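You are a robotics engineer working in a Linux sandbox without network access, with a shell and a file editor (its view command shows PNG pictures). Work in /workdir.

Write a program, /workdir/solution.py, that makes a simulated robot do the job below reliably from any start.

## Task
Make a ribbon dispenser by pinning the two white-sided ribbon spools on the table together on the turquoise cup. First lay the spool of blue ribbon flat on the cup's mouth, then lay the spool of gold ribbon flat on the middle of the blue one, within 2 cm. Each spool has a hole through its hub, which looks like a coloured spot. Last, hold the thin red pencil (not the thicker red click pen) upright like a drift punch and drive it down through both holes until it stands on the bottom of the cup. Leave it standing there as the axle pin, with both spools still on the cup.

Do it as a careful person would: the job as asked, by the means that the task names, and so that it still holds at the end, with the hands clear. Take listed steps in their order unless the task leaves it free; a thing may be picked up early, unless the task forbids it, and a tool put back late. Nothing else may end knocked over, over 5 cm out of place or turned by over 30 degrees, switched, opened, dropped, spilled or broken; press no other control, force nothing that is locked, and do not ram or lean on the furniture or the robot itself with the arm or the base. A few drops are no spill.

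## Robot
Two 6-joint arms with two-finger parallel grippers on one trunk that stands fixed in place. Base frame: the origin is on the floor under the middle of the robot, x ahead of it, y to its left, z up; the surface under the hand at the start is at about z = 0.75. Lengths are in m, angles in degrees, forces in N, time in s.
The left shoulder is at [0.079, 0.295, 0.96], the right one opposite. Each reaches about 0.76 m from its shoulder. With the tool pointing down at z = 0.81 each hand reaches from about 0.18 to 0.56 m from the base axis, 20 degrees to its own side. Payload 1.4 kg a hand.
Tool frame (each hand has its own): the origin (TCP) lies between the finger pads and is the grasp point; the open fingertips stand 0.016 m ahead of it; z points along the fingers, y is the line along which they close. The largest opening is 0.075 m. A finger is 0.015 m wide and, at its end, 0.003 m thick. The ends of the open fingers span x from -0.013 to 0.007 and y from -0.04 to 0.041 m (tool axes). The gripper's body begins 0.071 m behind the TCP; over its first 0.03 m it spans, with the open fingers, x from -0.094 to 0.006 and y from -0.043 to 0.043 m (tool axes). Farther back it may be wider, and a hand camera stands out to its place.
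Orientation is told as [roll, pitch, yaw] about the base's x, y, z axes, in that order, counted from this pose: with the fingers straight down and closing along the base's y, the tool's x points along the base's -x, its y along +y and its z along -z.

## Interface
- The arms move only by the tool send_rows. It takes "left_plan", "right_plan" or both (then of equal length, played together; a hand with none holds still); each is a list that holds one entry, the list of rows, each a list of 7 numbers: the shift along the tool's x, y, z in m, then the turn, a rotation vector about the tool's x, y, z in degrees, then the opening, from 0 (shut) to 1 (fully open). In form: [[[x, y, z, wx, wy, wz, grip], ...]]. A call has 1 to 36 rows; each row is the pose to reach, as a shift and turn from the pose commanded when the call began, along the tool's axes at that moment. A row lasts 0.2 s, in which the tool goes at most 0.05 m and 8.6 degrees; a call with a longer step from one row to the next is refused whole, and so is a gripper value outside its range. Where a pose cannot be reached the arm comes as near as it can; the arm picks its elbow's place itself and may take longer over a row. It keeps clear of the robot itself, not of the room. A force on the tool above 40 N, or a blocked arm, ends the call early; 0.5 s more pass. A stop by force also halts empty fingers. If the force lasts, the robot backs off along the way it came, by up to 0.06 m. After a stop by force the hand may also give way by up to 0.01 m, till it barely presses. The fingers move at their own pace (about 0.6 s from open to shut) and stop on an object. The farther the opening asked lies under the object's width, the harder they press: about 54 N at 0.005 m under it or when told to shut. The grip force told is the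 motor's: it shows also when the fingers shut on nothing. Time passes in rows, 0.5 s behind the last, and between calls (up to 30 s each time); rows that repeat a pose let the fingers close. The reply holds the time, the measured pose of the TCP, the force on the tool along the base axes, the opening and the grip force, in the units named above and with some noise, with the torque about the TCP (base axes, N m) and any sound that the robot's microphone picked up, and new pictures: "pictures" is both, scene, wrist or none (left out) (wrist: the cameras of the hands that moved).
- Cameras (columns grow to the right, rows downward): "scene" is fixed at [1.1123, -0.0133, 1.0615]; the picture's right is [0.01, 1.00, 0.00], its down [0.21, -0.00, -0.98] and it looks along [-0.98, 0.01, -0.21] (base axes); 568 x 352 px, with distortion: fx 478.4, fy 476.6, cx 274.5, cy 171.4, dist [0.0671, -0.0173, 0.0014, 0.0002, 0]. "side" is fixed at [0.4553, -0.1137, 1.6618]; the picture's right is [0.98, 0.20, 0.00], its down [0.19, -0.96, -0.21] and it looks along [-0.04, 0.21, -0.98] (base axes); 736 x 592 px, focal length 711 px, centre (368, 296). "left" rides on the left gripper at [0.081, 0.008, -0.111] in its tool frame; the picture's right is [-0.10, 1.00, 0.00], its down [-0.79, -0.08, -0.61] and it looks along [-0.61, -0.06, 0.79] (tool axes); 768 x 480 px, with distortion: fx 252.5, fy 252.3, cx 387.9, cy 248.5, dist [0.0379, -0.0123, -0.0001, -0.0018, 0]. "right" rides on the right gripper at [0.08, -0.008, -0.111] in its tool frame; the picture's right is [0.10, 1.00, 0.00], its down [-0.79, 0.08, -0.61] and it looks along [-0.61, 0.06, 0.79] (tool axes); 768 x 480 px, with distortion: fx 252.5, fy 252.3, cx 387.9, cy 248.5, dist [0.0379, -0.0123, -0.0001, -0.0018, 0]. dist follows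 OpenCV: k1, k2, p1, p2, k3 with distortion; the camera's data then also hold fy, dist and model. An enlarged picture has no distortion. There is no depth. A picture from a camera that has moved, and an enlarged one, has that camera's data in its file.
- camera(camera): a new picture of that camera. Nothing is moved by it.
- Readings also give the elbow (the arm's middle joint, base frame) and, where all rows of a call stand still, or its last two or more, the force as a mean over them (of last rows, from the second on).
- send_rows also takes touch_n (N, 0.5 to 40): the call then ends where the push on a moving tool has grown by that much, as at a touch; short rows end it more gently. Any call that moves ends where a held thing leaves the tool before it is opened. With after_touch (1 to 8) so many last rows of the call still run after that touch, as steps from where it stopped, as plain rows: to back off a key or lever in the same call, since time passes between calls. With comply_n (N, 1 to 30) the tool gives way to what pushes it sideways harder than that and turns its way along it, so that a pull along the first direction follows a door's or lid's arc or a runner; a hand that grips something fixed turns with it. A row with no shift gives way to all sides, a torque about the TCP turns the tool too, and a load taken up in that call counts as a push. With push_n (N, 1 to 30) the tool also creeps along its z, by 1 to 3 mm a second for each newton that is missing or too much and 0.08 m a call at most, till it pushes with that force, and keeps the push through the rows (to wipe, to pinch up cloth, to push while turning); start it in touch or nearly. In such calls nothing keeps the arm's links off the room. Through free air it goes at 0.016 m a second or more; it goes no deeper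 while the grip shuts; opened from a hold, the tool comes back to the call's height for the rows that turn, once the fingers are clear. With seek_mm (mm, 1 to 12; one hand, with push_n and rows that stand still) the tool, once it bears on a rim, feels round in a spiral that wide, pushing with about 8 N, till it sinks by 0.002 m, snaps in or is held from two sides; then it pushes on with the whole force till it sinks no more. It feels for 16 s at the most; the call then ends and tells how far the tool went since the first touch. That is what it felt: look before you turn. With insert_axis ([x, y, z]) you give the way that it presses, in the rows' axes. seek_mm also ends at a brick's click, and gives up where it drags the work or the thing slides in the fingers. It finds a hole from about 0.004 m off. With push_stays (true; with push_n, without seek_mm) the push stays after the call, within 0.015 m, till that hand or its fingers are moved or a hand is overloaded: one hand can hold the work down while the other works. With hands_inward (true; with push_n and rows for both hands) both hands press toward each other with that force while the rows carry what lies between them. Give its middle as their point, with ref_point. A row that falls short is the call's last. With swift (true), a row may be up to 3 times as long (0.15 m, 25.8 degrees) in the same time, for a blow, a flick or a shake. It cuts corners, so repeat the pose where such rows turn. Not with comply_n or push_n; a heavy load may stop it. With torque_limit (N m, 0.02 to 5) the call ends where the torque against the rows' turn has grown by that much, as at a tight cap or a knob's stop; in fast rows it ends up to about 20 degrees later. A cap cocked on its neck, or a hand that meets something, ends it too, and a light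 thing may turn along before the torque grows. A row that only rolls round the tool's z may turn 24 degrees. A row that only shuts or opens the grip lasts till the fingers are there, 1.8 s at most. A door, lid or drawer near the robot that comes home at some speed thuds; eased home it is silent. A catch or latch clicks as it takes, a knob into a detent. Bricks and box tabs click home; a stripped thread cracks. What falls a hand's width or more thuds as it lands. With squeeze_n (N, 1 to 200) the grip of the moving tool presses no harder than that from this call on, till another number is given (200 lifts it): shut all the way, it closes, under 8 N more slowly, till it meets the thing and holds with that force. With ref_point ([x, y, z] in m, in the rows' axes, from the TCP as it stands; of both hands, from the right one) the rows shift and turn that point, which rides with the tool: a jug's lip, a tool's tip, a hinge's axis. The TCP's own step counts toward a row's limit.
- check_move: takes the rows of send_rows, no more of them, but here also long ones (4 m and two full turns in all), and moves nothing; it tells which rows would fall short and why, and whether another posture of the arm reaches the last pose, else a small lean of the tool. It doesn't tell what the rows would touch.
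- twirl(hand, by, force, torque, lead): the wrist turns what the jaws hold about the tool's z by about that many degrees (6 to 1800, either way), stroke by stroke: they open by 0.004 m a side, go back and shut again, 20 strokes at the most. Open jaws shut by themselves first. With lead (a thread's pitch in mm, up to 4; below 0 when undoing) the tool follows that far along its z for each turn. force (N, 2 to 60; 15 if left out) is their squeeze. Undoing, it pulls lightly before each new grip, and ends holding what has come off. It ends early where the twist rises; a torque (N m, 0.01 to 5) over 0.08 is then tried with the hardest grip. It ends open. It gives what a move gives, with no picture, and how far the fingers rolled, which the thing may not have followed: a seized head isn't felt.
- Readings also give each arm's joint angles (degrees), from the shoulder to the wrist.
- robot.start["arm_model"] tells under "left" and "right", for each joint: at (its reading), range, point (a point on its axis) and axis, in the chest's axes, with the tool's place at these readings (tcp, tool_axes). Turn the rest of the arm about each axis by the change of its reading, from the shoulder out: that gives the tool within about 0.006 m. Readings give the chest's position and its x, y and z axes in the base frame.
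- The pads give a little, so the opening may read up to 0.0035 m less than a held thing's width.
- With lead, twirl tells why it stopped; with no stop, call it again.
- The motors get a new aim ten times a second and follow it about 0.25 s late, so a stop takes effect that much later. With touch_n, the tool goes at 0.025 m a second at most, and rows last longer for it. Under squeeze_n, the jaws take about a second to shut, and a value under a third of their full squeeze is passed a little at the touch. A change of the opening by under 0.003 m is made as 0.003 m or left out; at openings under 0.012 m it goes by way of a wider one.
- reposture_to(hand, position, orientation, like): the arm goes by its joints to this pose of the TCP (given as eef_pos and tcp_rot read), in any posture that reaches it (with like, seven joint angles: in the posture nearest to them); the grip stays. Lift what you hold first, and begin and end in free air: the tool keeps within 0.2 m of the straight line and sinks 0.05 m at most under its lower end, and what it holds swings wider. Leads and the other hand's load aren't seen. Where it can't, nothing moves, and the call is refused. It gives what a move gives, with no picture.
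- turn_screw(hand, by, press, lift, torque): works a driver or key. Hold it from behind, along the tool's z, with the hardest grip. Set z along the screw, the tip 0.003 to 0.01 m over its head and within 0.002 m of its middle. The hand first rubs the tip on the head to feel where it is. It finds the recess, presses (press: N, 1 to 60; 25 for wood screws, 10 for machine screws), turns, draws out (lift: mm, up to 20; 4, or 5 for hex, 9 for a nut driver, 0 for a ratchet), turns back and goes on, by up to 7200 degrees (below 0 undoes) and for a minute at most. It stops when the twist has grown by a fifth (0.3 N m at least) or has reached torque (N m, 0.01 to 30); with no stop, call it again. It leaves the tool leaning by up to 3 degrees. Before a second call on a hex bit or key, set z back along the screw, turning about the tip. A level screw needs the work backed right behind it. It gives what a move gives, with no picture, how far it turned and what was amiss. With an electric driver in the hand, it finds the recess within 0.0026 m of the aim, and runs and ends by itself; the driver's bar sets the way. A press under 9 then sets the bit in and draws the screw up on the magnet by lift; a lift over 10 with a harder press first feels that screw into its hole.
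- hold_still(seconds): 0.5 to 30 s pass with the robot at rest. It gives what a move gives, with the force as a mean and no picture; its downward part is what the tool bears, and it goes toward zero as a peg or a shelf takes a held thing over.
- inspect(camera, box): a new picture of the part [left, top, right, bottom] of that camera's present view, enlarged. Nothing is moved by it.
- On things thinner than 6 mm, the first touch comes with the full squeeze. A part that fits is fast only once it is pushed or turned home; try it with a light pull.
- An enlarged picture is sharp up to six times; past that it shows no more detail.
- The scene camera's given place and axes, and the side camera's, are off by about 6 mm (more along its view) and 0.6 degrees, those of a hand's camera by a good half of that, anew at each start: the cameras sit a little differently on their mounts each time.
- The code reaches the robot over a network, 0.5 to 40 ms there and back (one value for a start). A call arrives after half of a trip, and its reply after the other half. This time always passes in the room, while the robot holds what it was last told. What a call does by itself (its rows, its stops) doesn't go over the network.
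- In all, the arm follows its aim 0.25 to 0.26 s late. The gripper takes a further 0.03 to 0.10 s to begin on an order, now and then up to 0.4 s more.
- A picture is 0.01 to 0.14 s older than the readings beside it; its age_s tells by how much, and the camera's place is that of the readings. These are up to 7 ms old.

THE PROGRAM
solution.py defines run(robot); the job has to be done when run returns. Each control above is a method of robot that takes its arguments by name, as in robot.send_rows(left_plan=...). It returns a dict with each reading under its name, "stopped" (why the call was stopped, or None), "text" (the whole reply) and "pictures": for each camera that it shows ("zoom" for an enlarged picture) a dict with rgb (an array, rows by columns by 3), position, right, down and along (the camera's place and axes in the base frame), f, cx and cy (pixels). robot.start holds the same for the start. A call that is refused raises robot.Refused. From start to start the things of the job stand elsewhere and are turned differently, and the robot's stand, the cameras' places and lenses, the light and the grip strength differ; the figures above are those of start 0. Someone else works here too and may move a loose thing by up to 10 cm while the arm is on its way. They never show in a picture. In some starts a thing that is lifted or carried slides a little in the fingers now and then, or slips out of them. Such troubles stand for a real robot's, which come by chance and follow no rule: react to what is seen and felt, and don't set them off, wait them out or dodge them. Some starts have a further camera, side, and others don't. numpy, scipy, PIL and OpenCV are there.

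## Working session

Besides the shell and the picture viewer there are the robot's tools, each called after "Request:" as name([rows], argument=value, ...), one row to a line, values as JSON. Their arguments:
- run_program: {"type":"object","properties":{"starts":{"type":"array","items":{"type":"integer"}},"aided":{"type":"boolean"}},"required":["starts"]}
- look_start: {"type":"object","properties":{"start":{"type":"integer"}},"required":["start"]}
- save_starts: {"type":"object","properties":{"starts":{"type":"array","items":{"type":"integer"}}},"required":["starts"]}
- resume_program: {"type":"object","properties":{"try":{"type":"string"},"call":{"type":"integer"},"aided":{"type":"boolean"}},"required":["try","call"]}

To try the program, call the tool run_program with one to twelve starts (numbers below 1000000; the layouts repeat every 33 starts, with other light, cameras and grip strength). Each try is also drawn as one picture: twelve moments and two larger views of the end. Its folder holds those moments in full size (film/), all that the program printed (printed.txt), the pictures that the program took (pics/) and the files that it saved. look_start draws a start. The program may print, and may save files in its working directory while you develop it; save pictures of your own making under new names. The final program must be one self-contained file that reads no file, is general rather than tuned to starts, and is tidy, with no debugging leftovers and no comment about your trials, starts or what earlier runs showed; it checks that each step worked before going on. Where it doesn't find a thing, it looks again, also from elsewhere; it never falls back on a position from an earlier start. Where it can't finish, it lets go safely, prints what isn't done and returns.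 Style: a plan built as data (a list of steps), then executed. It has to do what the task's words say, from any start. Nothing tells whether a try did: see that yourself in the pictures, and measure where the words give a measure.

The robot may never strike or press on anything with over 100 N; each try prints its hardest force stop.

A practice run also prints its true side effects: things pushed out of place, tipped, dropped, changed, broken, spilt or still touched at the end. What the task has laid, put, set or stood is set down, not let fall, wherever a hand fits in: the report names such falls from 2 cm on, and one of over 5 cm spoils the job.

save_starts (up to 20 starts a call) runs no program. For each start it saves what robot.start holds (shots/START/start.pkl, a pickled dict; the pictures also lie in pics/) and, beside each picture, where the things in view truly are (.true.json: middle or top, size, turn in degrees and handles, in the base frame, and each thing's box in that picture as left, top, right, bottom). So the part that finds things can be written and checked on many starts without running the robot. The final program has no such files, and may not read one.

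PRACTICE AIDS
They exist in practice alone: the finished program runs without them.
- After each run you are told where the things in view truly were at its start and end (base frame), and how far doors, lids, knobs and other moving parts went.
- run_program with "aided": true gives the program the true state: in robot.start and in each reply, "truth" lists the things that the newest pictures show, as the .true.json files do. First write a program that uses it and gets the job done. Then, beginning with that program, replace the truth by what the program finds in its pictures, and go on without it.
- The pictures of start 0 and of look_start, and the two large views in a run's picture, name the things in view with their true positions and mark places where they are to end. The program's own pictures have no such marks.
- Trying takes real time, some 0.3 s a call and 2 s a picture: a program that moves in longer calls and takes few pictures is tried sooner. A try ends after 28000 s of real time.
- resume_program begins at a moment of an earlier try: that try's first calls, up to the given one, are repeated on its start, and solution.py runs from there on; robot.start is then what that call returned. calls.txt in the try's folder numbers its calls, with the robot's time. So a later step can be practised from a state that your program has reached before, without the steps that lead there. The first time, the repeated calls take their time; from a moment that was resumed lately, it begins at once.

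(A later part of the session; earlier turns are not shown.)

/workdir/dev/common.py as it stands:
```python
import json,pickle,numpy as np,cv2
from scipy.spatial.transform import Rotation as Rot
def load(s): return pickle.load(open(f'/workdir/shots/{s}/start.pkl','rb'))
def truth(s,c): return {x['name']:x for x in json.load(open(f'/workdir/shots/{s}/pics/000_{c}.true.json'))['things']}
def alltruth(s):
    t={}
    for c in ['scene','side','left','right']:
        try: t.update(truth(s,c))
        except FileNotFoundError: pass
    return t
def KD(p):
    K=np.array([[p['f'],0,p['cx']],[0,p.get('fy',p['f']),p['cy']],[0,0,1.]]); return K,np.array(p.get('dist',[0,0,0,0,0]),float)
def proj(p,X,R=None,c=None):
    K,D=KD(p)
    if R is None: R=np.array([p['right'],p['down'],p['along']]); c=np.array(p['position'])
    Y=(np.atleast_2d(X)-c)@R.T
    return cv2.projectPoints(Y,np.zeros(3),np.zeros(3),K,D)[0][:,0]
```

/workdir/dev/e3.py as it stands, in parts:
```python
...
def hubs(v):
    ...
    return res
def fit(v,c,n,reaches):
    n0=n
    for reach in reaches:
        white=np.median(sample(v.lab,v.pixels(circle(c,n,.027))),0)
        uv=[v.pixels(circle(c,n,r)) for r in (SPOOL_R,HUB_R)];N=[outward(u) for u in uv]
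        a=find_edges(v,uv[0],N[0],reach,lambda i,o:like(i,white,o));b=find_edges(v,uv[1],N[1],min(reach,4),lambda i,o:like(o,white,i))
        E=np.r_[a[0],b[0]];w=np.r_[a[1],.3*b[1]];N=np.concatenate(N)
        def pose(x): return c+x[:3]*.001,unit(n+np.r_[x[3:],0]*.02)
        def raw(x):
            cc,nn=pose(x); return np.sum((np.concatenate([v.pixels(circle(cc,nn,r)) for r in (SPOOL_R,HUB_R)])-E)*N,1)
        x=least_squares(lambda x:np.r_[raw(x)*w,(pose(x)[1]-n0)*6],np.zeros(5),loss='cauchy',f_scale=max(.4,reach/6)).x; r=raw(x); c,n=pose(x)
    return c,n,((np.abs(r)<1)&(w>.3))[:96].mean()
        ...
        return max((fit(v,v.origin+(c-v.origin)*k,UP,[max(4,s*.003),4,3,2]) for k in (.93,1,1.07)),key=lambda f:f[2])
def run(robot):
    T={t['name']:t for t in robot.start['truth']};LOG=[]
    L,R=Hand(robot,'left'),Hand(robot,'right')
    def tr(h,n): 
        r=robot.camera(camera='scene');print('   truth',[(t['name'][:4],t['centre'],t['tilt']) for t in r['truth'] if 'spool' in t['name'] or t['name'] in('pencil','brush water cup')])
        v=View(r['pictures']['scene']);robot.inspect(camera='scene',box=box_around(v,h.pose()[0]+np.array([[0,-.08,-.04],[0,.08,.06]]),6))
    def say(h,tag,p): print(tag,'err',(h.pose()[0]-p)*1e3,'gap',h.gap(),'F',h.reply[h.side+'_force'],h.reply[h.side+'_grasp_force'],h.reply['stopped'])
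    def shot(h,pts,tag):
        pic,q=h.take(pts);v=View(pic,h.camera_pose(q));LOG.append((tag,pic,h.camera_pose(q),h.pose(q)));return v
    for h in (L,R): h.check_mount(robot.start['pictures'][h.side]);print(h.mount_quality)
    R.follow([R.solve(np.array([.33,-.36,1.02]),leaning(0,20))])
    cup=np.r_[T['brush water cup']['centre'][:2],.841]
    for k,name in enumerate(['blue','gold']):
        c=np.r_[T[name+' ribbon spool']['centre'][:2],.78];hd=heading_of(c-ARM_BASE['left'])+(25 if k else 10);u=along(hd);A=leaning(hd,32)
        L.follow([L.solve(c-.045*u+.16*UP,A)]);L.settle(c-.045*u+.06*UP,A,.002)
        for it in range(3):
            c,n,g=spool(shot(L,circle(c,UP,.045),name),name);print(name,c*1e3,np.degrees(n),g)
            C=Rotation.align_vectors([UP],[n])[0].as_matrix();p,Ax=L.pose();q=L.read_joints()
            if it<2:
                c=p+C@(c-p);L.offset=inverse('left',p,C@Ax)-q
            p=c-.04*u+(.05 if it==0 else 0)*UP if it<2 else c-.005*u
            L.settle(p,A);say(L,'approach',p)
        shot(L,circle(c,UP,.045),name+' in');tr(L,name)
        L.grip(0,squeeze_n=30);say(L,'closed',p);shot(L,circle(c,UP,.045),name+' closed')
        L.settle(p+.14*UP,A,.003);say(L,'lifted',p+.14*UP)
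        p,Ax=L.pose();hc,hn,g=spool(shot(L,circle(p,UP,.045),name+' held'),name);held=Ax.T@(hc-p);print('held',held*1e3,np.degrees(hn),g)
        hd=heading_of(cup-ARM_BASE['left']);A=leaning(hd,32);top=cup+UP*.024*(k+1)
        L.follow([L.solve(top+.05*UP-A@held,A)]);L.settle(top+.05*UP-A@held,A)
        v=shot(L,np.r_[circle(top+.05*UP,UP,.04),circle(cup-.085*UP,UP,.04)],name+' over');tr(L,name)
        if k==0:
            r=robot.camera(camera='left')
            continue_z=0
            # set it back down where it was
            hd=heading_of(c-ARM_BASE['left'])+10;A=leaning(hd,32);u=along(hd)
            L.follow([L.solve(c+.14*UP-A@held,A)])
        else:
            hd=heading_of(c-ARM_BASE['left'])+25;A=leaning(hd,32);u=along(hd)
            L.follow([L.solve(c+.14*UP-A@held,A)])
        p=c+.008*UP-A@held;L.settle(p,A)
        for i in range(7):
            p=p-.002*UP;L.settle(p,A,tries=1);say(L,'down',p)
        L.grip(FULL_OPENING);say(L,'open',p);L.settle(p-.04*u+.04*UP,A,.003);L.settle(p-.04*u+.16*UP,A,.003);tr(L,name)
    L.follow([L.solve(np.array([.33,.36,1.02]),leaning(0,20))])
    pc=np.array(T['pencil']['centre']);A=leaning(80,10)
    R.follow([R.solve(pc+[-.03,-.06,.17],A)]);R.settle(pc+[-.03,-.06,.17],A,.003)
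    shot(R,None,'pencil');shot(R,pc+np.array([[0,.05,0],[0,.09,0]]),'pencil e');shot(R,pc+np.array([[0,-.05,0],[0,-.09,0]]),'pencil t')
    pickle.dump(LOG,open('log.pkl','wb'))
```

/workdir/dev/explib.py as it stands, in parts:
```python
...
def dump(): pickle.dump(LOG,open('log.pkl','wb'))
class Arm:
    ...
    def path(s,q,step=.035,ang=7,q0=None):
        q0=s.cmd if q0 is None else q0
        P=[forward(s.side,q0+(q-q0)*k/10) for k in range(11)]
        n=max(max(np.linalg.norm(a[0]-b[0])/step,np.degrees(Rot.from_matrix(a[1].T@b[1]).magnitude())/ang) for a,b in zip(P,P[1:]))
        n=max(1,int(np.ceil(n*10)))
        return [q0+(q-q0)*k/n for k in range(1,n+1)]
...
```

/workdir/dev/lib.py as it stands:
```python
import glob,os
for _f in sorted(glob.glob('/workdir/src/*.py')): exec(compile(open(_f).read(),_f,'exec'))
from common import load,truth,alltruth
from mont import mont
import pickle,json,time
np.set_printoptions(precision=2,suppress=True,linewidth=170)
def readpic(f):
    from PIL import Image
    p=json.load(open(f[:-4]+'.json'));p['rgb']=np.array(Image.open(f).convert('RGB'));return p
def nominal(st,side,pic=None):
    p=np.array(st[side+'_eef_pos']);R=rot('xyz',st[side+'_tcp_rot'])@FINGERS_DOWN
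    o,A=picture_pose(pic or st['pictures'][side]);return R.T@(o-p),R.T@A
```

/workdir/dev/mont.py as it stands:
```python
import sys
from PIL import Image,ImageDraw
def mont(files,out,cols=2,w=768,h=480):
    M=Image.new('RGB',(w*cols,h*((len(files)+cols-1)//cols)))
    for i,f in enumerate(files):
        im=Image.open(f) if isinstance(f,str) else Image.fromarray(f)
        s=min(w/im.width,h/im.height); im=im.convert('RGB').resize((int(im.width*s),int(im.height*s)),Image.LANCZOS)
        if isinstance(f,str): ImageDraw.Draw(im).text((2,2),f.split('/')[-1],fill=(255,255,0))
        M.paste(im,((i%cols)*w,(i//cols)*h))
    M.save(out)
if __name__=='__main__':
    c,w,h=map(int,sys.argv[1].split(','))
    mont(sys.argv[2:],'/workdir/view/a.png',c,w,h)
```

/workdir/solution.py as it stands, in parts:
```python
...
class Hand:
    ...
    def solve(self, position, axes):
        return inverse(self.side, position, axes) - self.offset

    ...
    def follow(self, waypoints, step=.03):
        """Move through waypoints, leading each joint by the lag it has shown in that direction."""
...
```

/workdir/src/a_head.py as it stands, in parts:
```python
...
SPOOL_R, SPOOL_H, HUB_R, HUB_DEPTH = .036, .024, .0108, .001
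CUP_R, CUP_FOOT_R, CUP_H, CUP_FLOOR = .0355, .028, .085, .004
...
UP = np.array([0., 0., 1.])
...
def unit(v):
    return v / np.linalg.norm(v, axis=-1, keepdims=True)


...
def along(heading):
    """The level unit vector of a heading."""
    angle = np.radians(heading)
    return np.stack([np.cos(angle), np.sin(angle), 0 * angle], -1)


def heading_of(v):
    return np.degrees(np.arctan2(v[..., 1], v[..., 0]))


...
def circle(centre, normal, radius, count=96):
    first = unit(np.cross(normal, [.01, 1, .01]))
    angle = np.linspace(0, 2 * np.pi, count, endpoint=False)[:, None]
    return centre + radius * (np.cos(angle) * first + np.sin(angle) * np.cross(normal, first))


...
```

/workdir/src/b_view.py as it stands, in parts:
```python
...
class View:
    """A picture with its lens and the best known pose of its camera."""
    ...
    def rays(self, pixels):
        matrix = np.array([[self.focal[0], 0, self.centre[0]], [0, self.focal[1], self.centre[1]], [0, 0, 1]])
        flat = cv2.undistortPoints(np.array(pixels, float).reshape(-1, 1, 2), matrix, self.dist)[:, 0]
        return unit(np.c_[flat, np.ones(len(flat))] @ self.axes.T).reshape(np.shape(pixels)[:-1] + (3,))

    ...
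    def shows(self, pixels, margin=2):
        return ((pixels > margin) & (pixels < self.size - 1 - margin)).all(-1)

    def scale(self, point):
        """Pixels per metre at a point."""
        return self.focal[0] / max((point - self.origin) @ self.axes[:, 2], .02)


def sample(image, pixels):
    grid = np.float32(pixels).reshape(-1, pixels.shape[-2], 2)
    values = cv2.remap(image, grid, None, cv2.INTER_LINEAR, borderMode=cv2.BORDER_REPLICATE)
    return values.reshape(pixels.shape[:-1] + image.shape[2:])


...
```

View /workdir/view/a.png

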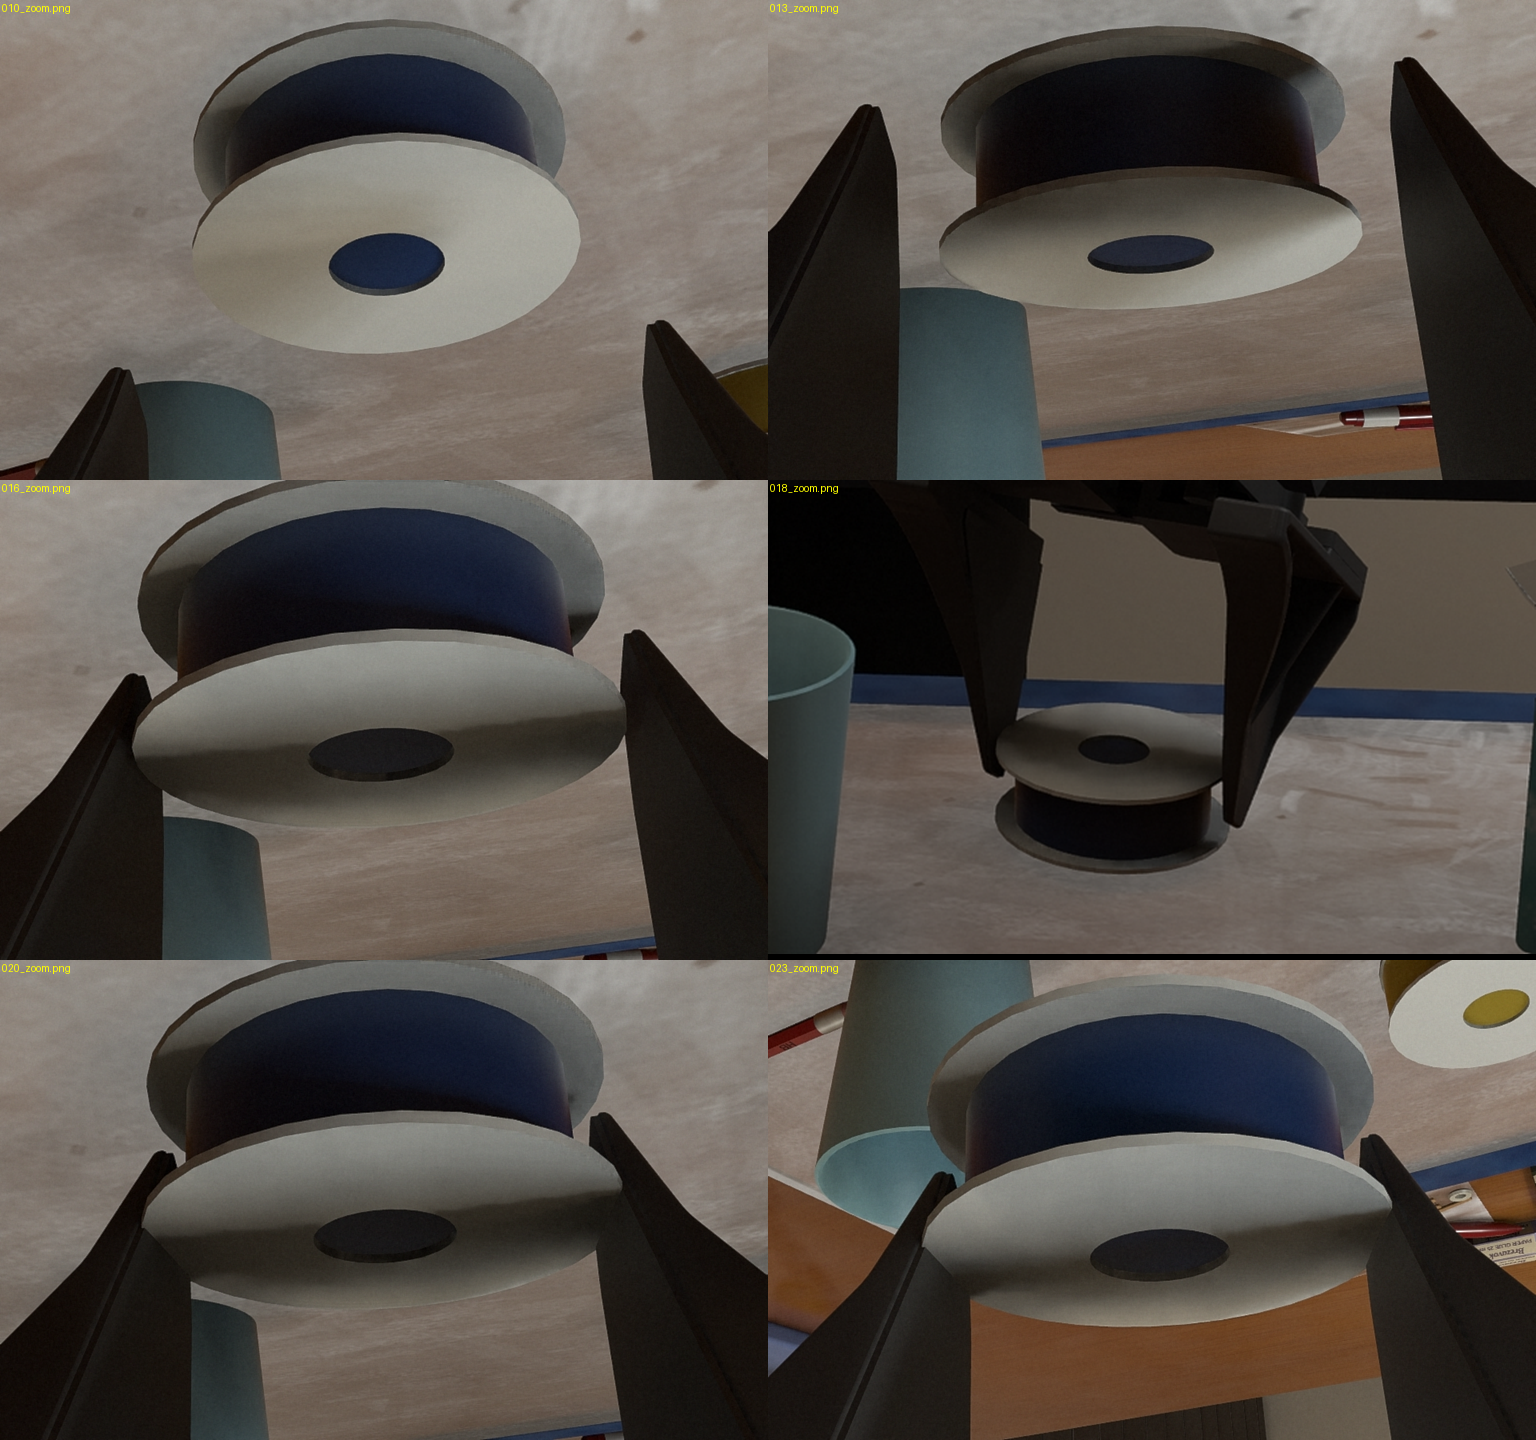

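```bash
cd /workdir
cat > dev/al.py <<'E'
Body = namedtuple('Body', 'rings wall covers')

def spool_body(ribbon, R=SPOOL_R, t=.0015, hub=HUB_R, H=SPOOL_H):
    rings = [(0, R), (t, R), (H - t, ribbon), (H - t, R), (H, R), (0, hub), (t, hub)]
    covers = [(0, hub, R), (t, hub, R), (H - t, 0, R)] + [(d, 0, ribbon) for d in np.linspace(2 * t, H - 2 * t, 8)]
    return Body(rings, ((t, ribbon), (H - t, ribbon)), covers)

def cup_body(R=CUP_R, foot=CUP_FOOT_R, wall=.003, H=CUP_H):
    covers = [(share * H, 0, R + share * (foot - R)) for share in np.linspace(.02, .98, 25)]
    return Body([(0, R), (0, R - wall), (H, foot)], ((0, R), (H, foot)), covers)

def frame_about(axis):
    first = unit(np.cross([.01, 1, .01], axis))
    return np.array([first, np.cross(axis, first), axis]).T

def body_edges(body, top, axis, eye):
    """Points on the edges of a turned body that can be seen from the eye, and the edges' directions."""
    frame = frame_about(axis)
    eye = (eye - top) @ frame
    points, tangents = [], []
    for depth, radius in body.rings:
        angles = np.linspace(0, 360, int(1800 * radius) + 16, endpoint=False)
        points.append(radius * along(angles) - depth * UP)
        tangents.append(along(angles + 90))
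    (high, high_radius), (low, low_radius) = body.wall
    at_eye = high_radius - (eye[2] + high) * (low_radius - high_radius) / (low - high)
    if at_eye < np.hypot(*eye[:2]):
        for sense in (-1, 1):
            out = along(heading_of(eye) + sense * np.degrees(np.arccos(at_eye / np.hypot(*eye[:2]))))
            ends = high_radius * out - high * UP, low_radius * out - low * UP
            points.append(np.linspace(*ends, int(400 * (low - high)) + 2)[1:-1])
            tangents.append(np.tile(unit(ends[1] - ends[0]), (len(points[-1]), 1)))
    points, tangents = np.concatenate(points), np.concatenate(tangents)
    depth, inner, outer = np.array(body.covers).T
    share = (-depth - points[:, 2:]) / (eye[2] - points[:, 2:] + 1e-9)
    crossing = np.linalg.norm(points[:, None, :2] + share[..., None] * (eye - points)[:, None, :2], axis=2)
    seen = ~((share > 1e-4) & (share < 1) & (crossing > inner) & (crossing < outer - 5e-5)).any(1)
    return top + points[seen] @ frame.T, tangents[seen] @ frame.T

def colour_steps(view, pixels, normals, reach, keep=7):
    """Where the strongest colour steps lie along each normal, and how clear they are (0 to 1)."""
    places = np.arange(-reach - 2, reach + 2.01, .5)
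    line = pixels[:, None] + places[:, None] * normals[:, None]
    profile = sum(sample(view.lab, line + aside * normals[:, None, ::-1] * [1, -1]) for aside in (-1.5, 0, 1.5)) / 3
    step = np.linalg.norm(profile[:, 4:] - profile[:, :-4], axis=2) * view.shows(line[:, 2:-2])
    before, middle, after = step[:, :-2], step[:, 1:-1], step[:, 2:]
    peaks = middle * (middle >= after) * (middle > before)
    places = places[3:-3] + .25 * np.clip((before - after) / np.minimum(before - 2 * middle + after, -1e-6), -1, 1)
    best = np.argsort(-peaks, axis=1)[:, :keep]
    peaks = np.take_along_axis(peaks, best, 1)
    return np.take_along_axis(places, best, 1), peaks ** 2 / (peaks ** 2 + 3.5 ** 2)

def align(view, points, tangents, motions, prior):
    """The mix of some small motions of a shape's edges that lays them onto the colour steps of a picture."""
    pixels = view.pixels(points)
    normals = unit(view.pixels(points + 1e-4 * tangents) - pixels + 1e-9)[:, ::-1] * [1, -1]
    rates = np.array([np.sum((view.pixels(points + .01 * m) - pixels) * normals, 1) for m in motions]) * 100
    inside = view.shows(pixels)
    if inside.sum() < 30:
        return np.zeros(len(motions)), 0
    rates = np.float32(rates[:, inside])
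    reach = np.clip(np.ceil(2.2 * np.linalg.norm(rates, axis=0).max()), 4, 90)
    places, clearness = map(np.float32, colour_steps(view, pixels[inside], normals[inside], reach))
    def rating(mixes, width):
        miss = ((np.float32(mixes) @ rates)[:, None] - places.T) / np.float32(width)
        return (clearness.T / (1 + miss * miss)).max(1).mean(1)
    random = np.random.default_rng(0)
    mixes = random.normal(size=(400, len(motions)))
    for _ in range(12):
        spread = np.std(mixes @ rates, axis=0).mean()
        score = rating(mixes, max(.7, .2 * spread)) - prior(mixes)
        best = mixes[np.argsort(-score)[:30]]
        if spread < .15: break
        mixes = np.r_[best[:10], best[random.integers(15, size=190)] + .6 * (best[random.integers(30, size=190)] - best[random.integers(30, size=190)])]
    mix = best[:5].mean(0)
    return mix, rating(mix[None], max(1., view.scale(points[0]) * .0003))[0]

def fit_body(view, body, top, axis=UP, shift=.005, tilt=3., rounds=(1, .3)):
    for share in rounds:
        points, tangents = body_edges(body, top, axis, view.origin)
        sight = frame_about(unit(top - view.origin)).T
        shifts = sight * share * np.reshape(np.broadcast_to(shift, 3), (3, 1))
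        turns = frame_about(axis).T[:2] * share * np.radians(tilt)
        motions = [np.broadcast_to(s, points.shape) for s in shifts] + [np.cross(t, points - top) for t in turns]
        mix, quality = align(view, points, tangents, motions, lambda m: .002 * share ** 2 * (m * m).sum(1))
        top, axis = top + mix[:3] @ shifts, unit(axis + np.cross(mix[3:] @ turns, axis))
    return top, axis, quality

def draw(view, pts, col=(0,255,0), im=None, k=1):
    if im is None: im=cv2.resize(np.uint8(np.clip(view.rgb,0,255)),None,fx=k,fy=k,interpolation=cv2.INTER_CUBIC)
    for u in view.pixels(pts): cv2.circle(im,tuple(np.int32((u+.5)*k*8-4)),8,col,-1,cv2.LINE_AA,3)
    return im
E
cat > dev/t3.py <<'E'
import sys; sys.path.insert(0,'dev')
from lib import *
exec(open('dev/al.py').read())
ims=[];rng=np.random.default_rng(1)
for f,hub in [('006',None),('010',(386,264)),('013',(383,254)),('016',(381,274)),('020',(385,276)),('023',(392,294))]:
    p=readpic(f'runs/007_start17/pics/{f}_zoom.png'); v=View(p)
    if hub is None: hub=(367,286)
    c=np.array([.371,.105,.782+(.135 if f=='023' else 0)]); c=v.origin+v.rays(hub)*np.linalg.norm(c-v.origin)
    B=spool_body(.0305)
    for i in range(5):
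        t=time.time();top,ax,q=fit_body(v,B,c+rng.normal(size=3)*.003,shift=.005,tilt=3)
        print(f,top*1e3,np.degrees(ax[:2]),round(q,2),round(time.time()-t,2))
    ims.append(draw(v,body_edges(B,top,ax,v.origin)[0]))
mont(ims,'view/a.png',2)
E
python dev/t3.py
```

```text
006 [370.11 105.07 781.33] [0.01 2.51] 0.78 0.17
006 [370.12 105.06 781.32] [0.   2.52] 0.78 0.19
006 [370.13 105.07 781.32] [0.   2.52] 0.78 0.2
006 [370.14 105.06 781.31] [-0.01  2.51] 0.78 0.19
006 [370.12 105.07 781.32] [-0.01  2.51] 0.78 0.18
010 [370.08 105.19 781.25] [0.02 2.47] 0.77 0.18
010 [370.09 105.19 781.24] [0.04 2.49] 0.77 0.19
010 [370.07 105.19 781.25] [0.05 2.48] 0.77 0.19
010 [370.14 105.19 781.21] [0.06 2.49] 0.77 0.19
010 [370.09 105.18 781.24] [0.04 2.5 ] 0.77 0.19
013 [369.5  107.15 781.05] [0.09 2.49] 0.77 0.16
013 [369.48 107.16 781.05] [0.09 2.47] 0.77 0.15
013 [369.44 107.18 781.07] [0.11 2.47] 0.77 0.14
013 [369.47 107.16 781.06] [0.1  2.47] 0.77 0.14
013 [369.46 107.17 781.07] [0.1  2.49] 0.77 0.14
016 [369.63 106.64 780.55] [0.04 2.44] 0.71 0.13
016 [369.65 106.64 780.54] [0.04 2.44] 0.71 0.13
016 [369.62 106.64 780.55] [0.05 2.44] 0.71 0.12
016 [369.64 106.64 780.54] [0.04 2.46] 0.7 0.14
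016 [369.64 106.64 780.54] [0.03 2.44] 0.71 0.16
020 [371.85 105.98 780.25] [-0.39  2.36] 0.56 0.17
020 [372.   105.94 780.18] [-0.45  2.27] 0.56 0.13
020 [372.06 105.94 780.16] [-0.46  2.26] 0.55 0.13
020 [372.03 105.94 780.17] [-0.43  2.32] 0.56 0.14
020 [371.82 106.   780.26] [-0.38  2.37] 0.56 0.14
023 [371.05 107.15 917.22] [-0.37  2.17] 0.6 0.16
023 [371.16 107.07 917.17] [-0.38  2.19] 0.59 0.16
023 [371.08 107.12 917.21] [-0.36  2.17] 0.59 0.16
023 [371.21 107.02 917.15] [-0.4   2.18] 0.59 0.16
023 [371.22 107.03 917.14] [-0.41  2.2 ] 0.6 0.16
```

View /workdir/view/a.png

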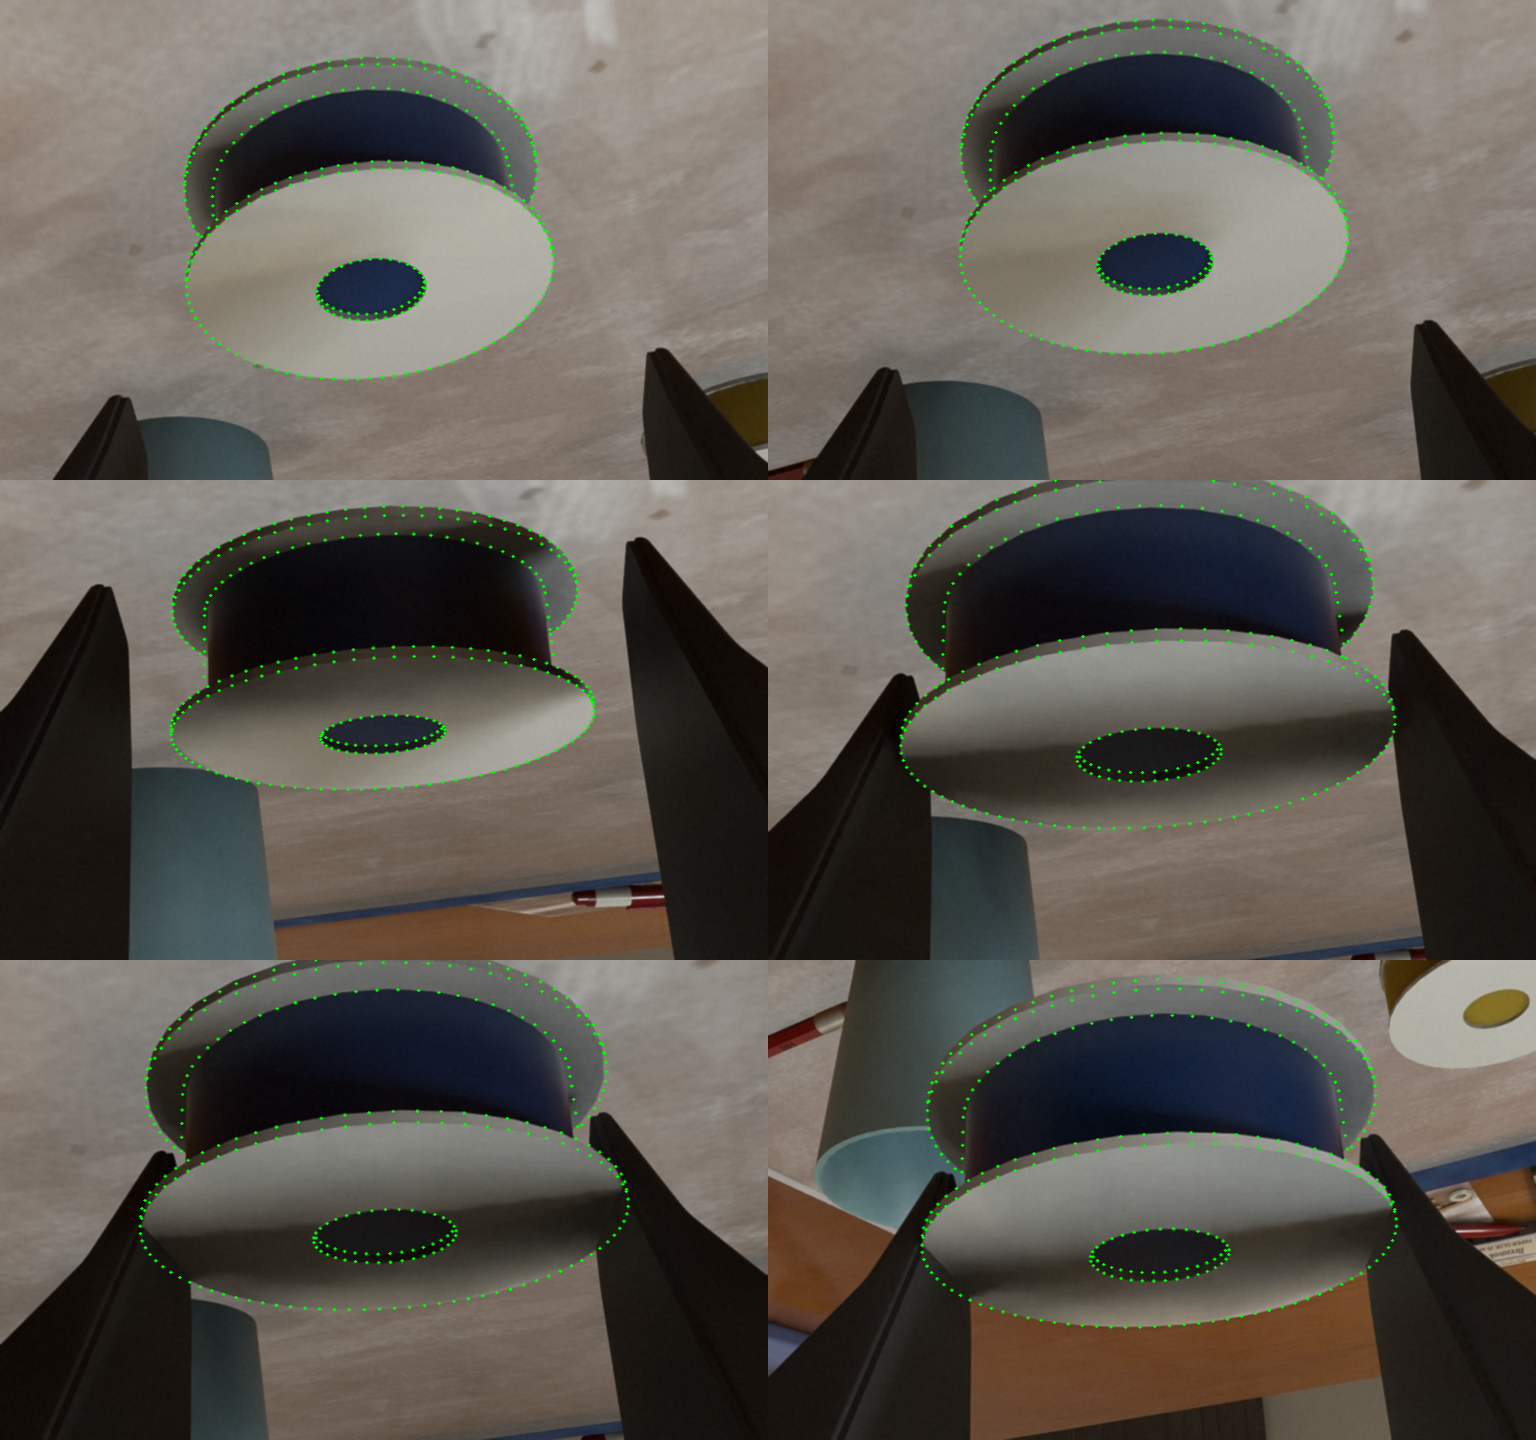

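```bash
cd /workdir; python - <<'E'
s=open('dev/e3.py').read()
i=s.index('def fit(v');j=s.index('def run(')
s=s[:i]+'''BODY={'blue':spool_body(.0305),'gold':spool_body(.034)}
def spool(v,name,seed=None):
    if seed is not None: return fit_body(v,BODY[name],seed)
    for _,kind,mid,E,white in hubs(v):
        if kind!=name: continue
        ray=v.rays(mid); ang=np.arccos(v.rays(mid+E)@ray).max(); c=v.origin+ray*HUB_R/ang
        return fit_body(v,BODY[name],c,shift=[.002,.002,.01])
'''+s[j:]
s=s.replace("c,n,g=spool(shot(L,circle(c,UP,.045),name),name)","c,n,g=spool(shot(L,circle(c,UP,.045),name),name,c if it else None)")
s=s.replace("name+' held'),name)","name+' held'),name,p+.005*u)").replace("squeeze_n=30","squeeze_n=14")
s=s.replace("circle(c,UP,.045)","np.r_[circle(c,UP,.042),circle(c-.024*UP,UP,.042)]").replace("circle(p,UP,.045)","np.r_[circle(p,UP,.045),circle(p-.024*UP,UP,.045)]")
s=s.replace("    L.follow([L.solve(np.array([.33,.36,1.02])","    pickle.dump(LOG,open('log.pkl','wb'))\n    L.follow([L.solve(np.array([.33,.36,1.02])")
open('dev/e3.py','w').write(s)
E
cat src/*.py dev/al.py dev/e3.py > solution.py
```

```text
(no output)
```

Request:
run_program(starts=[17], aided=true)

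```text
start 17: the program crashed; ended at 85 s after 66 calls; force stops 0; side effects: ribbon gold was dropped, not set down; picture: runs/008_start17/film.png
truly, at the start (base frame, m): blue ribbon spool middle [0.37, 0.11, 0.768], turned -176.0 degrees; brush water cup middle [0.45, 0.0, 0.799], turned -90.0 degrees; gold ribbon spool middle [0.545, 0.161, 0.768], turned -114.0 degrees; pencil middle [0.451, -0.12, 0.76], turned -90.0 degrees; water cup top [0.45, 0.0, 0.76], turned -90.0 degrees; purple tasselled tag middle [0.41, 0.305, 0.832], turned -90.0 degrees; pocket album page middle [0.411, 0.3, 0.807], turned to 0.0 degrees (shut 0.0, open 120.0); blue album back cover middle [0.457, 0.268, 0.814], turned to 0.0 degrees (shut 0.0, open 120.0); winter mini album middle [0.416, 0.333, 0.821], turned -90.0 degrees; teal album cover middle [0.379, 0.342, 0.818], turned to -0.0 degrees (shut 0.0, open 150.0); pale blue album page middle [0.444, 0.297, 0.813], turned to 0.0 degrees (shut 0.0, open 120.0); thick yarn strands middle [0.46, 0.345, 0.848], turned to -0.0 degrees (shut 0.0, open 170.0); silver yarn wrap middle [0.479, 0.339, 0.86], turned to 0.0 degrees (shut 0.0, open 170.0); lilac vellum scrap middle [0.336, 0.293, 0.756], its own corners [[0.315, 0.313, 0.756], [0.329, 0.284, 0.756], [0.355, 0.267, 0.756], [0.343, 0.307, 0.756]], 100% lying open; long yarn tassel middle [0.481, 0.333, 0.83], turned to -0.0 degrees (shut 0.0, open 190.0); upper yarn knot middle [0.49, 0.356, 0.86], turned to 0.0 degrees (shut 0.0, open 190.0)
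truly, at the end (base frame, m): blue ribbon spool middle [0.373, 0.109, 0.768], turned -179.0 degrees; brush water cup middle [0.45, 0.0, 0.799], turned -90.0 degrees; gold ribbon spool middle [0.508, 0.042, 0.768], turned -127.0 degrees; pencil middle [0.451, -0.12, 0.76], turned -90.0 degrees; water cup top [0.45, 0.0, 0.76], turned -90.0 degrees; blue album back cover middle [0.457, 0.268, 0.814], turned to 0.0 degrees (shut 0.0, open 120.0); pale blue album page middle [0.444, 0.297, 0.813], turned to 0.0 degrees (shut 0.0, open 120.0); purple tasselled tag middle [0.41, 0.305, 0.832], turned -90.0 degrees; pocket album page middle [0.411, 0.3, 0.807], turned to 0.0 degrees (shut 0.0, open 120.0); button middle [0.38, -0.56, 0.799], slid to -0.0 (shut 0.0, open 0.002); silver yarn wrap middle [0.479, 0.339, 0.86], turned to 0.0 degrees (shut 0.0, open 170.0); long yarn tassel middle [0.481, 0.333, 0.83], turned to -0.0 degrees (shut 0.0, open 190.0); navy powdered tag middle [0.485, -0.4, 0.751], turned 6.0 degrees; winter mini album middle [0.416, 0.333, 0.821], turned -90.0 degrees; thick yarn strands middle [0.46, 0.345, 0.848], turned to -0.0 degrees (shut 0.0, open 170.0); upper yarn knot middle [0.49, 0.356, 0.86], turned to 0.0 degrees (shut 0.0, open 190.0)
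truly, parts that move: pocket album page turns from 0 (shut) to 120 (open) degrees: 0 at the start, 0 to 0 on the way, 0 at the end; blue album back cover turns from 0 (shut) to 120 (open) degrees: 0 at the start, 0 to 0 on the way, 0 at the end; teal album cover turns from 0 (shut) to 150 (open) degrees: -0 at the start, -0 to -0 on the way, -0 at the end; pale blue album page turns from 0 (shut) to 120 (open) degrees: 0 at the start, 0 to 0 on the way, 0 at the end; thick yarn strands turns from 0 (shut) to 170 (open) degrees: -0 at the start, -0 to -0 on the way, -0 at the end; silver yarn wrap turns from 0 (shut) to 170 (open) degrees: 0 at the start, 0 to 0 on the way, 0 at the end; long yarn tassel turns from 0 (shut) to 190 (open) degrees: -0 at the start, -0 to -0 on the way, -0 at the end; upper yarn knot turns from 0 (shut) to 190 (open) degrees: 0 at the start, 0 to 0 on the way, 0 at the end
.545, 0.161, 0.768], 0), ('penc', [0.451, -0.12, 0.76], 9)]
closed err [-0.89  0.72 -0.91] gap 0.0664 F [-2.3, 1.3, 2.3] 12.5 None
lifted err [-0.05  0.99 -0.29] gap 0.0664 F [0.1, -0.5, -2.5] 12.3 None
held [-6.58 -0.17  3.97] [-0.22 -0.15 57.3 ] 0.6364672
   truth [('blue', [0.452, 0.007, 0.901], 0), ('brus', [0.45, 0.0, 0.799], 0), ('gold', [0.545, 0.161, 0.768], 0), ('penc', [0.451, -0.12, 0.76], 9)]
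down err [-0.97  0.75 -1.73] gap 0.0658 F [-2.2, 1.2, 0.8] 9.1 None
down err [-0.76  0.34 -0.07] gap 0.0658 F [0.2, 0.6, 0.9] 9.4 None
down err [ 1.93 -1.22  1.01] gap 0.0658 F [-0.9, 0.2, 1.7] 9.5 None
down err [ 0.14 -1.09 -0.09] gap 0.0658 F [0.1, 0.3, 0.8] 9.5 None
down err [-0.06 -0.79  1.2 ] gap 0.0658 F [0.6, 0.5, 3.2] 9.1 None
down err [0.54 0.01 2.99] gap 0.0658 F [-4.0, 2.1, 4.6] 9.2 None
down err [ 3.33 -2.26  4.67] gap 0.0658 F [-2.6, 1.5, 7.6] 9.4 None
open err [ 3.43 -2.67  5.07] gap 0.0748 F [-1.4, 0.1, 0.0] 0.1 None
   truth [('blue', [0.373, 0.109, 0.768], 0), ('brus', [0.45, 0.0, 0.799], 0), ('gold', [0.545, 0.161, 0.768], 0), ('penc', [0.451, -0.12, 0.76], 9)]
gold [545.27 159.5  780.3 ] [-0.36 -0.28 57.29] 0.73175716
approach err [ 0.64 -0.05 -0.44] gap 0.0748 F [-0.5, 0.4, -1.9] 0.1 None
gold [545.23 158.58 780.87] [-0.09 -0.01 57.3 ] 0.71123886
approach err [ 0.54 -0.28  0.51] gap 0.0748 F [-0.3, -0.1, 1.9] 0.0 None
gold [544.75 157.73 779.21] [ 0.1  -0.04 57.3 ] 0.6898659
approach err [0.42 0.85 0.23] gap 0.0748 F [-7.8, 3.2, 1.9] 0.0 None
   truth [('blue', [0.373, 0.109, 0.768], 0), ('brus', [0.45, 0.0, 0.799], 0), ('gold', [0.545, 0.161, 0.768], 0), ('penc', [0.451, -0.12, 0.76], 9)]
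closed err [1.06 0.46 0.68] gap 0.0683 F [-2.2, 0.5, 1.7] 12.4 None
lifted err [-0.52  1.18 -1.98] gap 0.0683 F [0.0, 0.7, -1.9] 12.2 None
held [-3.39  0.52  3.26] [ 0.45 -0.01 57.29] 0.5865887
Traceback (most recent call last):
  File "solution.py", line 529, in run
    L.follow([L.solve(top+.05*UP-A@held,A)]);L.settle(top+.05*UP-A@held,A)
    ~~~~~~~~^^^^^^^^^^^^^^^^^^^^^^^^^^^^^^^^
  File "solution.py", line 319, in follow
    raise Setback(f'the {self.side} hand was stopped: {stopped}')
<run_path>.Setback: the left hand was stopped: stopped in row 6 (left hand): the held thing left the tool; the commanded pose is now the measured one
```

```bash
cd /workdir; cat runs/008_start17/calls.txt | tail -n 30 | tr '\n' ';'; ls runs/008_start17/pics/*zoom.png | wc -l; python dev/mont.py 3,640,400 $(ls runs/008_start17/pics/*zoom.png | tail -n 12)
```

```text
37 45.7 s send_rows;38 46.8 s send_rows;39 47.9 s send_rows;40 49.0 s send_rows;41 50.1 s send_rows;42 51.3 s send_rows;43 52.4 s send_rows;44 53.5 s send_rows;45 56.0 s send_rows;46 58.4 s send_rows;47 62.5 s send_rows;48 62.5 s camera;49 62.5 s inspect;50 64.7 s send_rows;51 67.8 s send_rows;52 67.8 s inspect;53 69.2 s send_rows;54 70.3 s send_rows;55 70.3 s inspect;56 72.9 s send_rows;57 72.9 s inspect;58 74.7 s send_rows;59 74.7 s inspect;60 74.8 s camera;61 74.8 s inspect;62 77.5 s send_rows;63 77.6 s inspect;64 82.3 s send_rows;65 82.3 s inspect;66 85.4 s send_rows;17
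```

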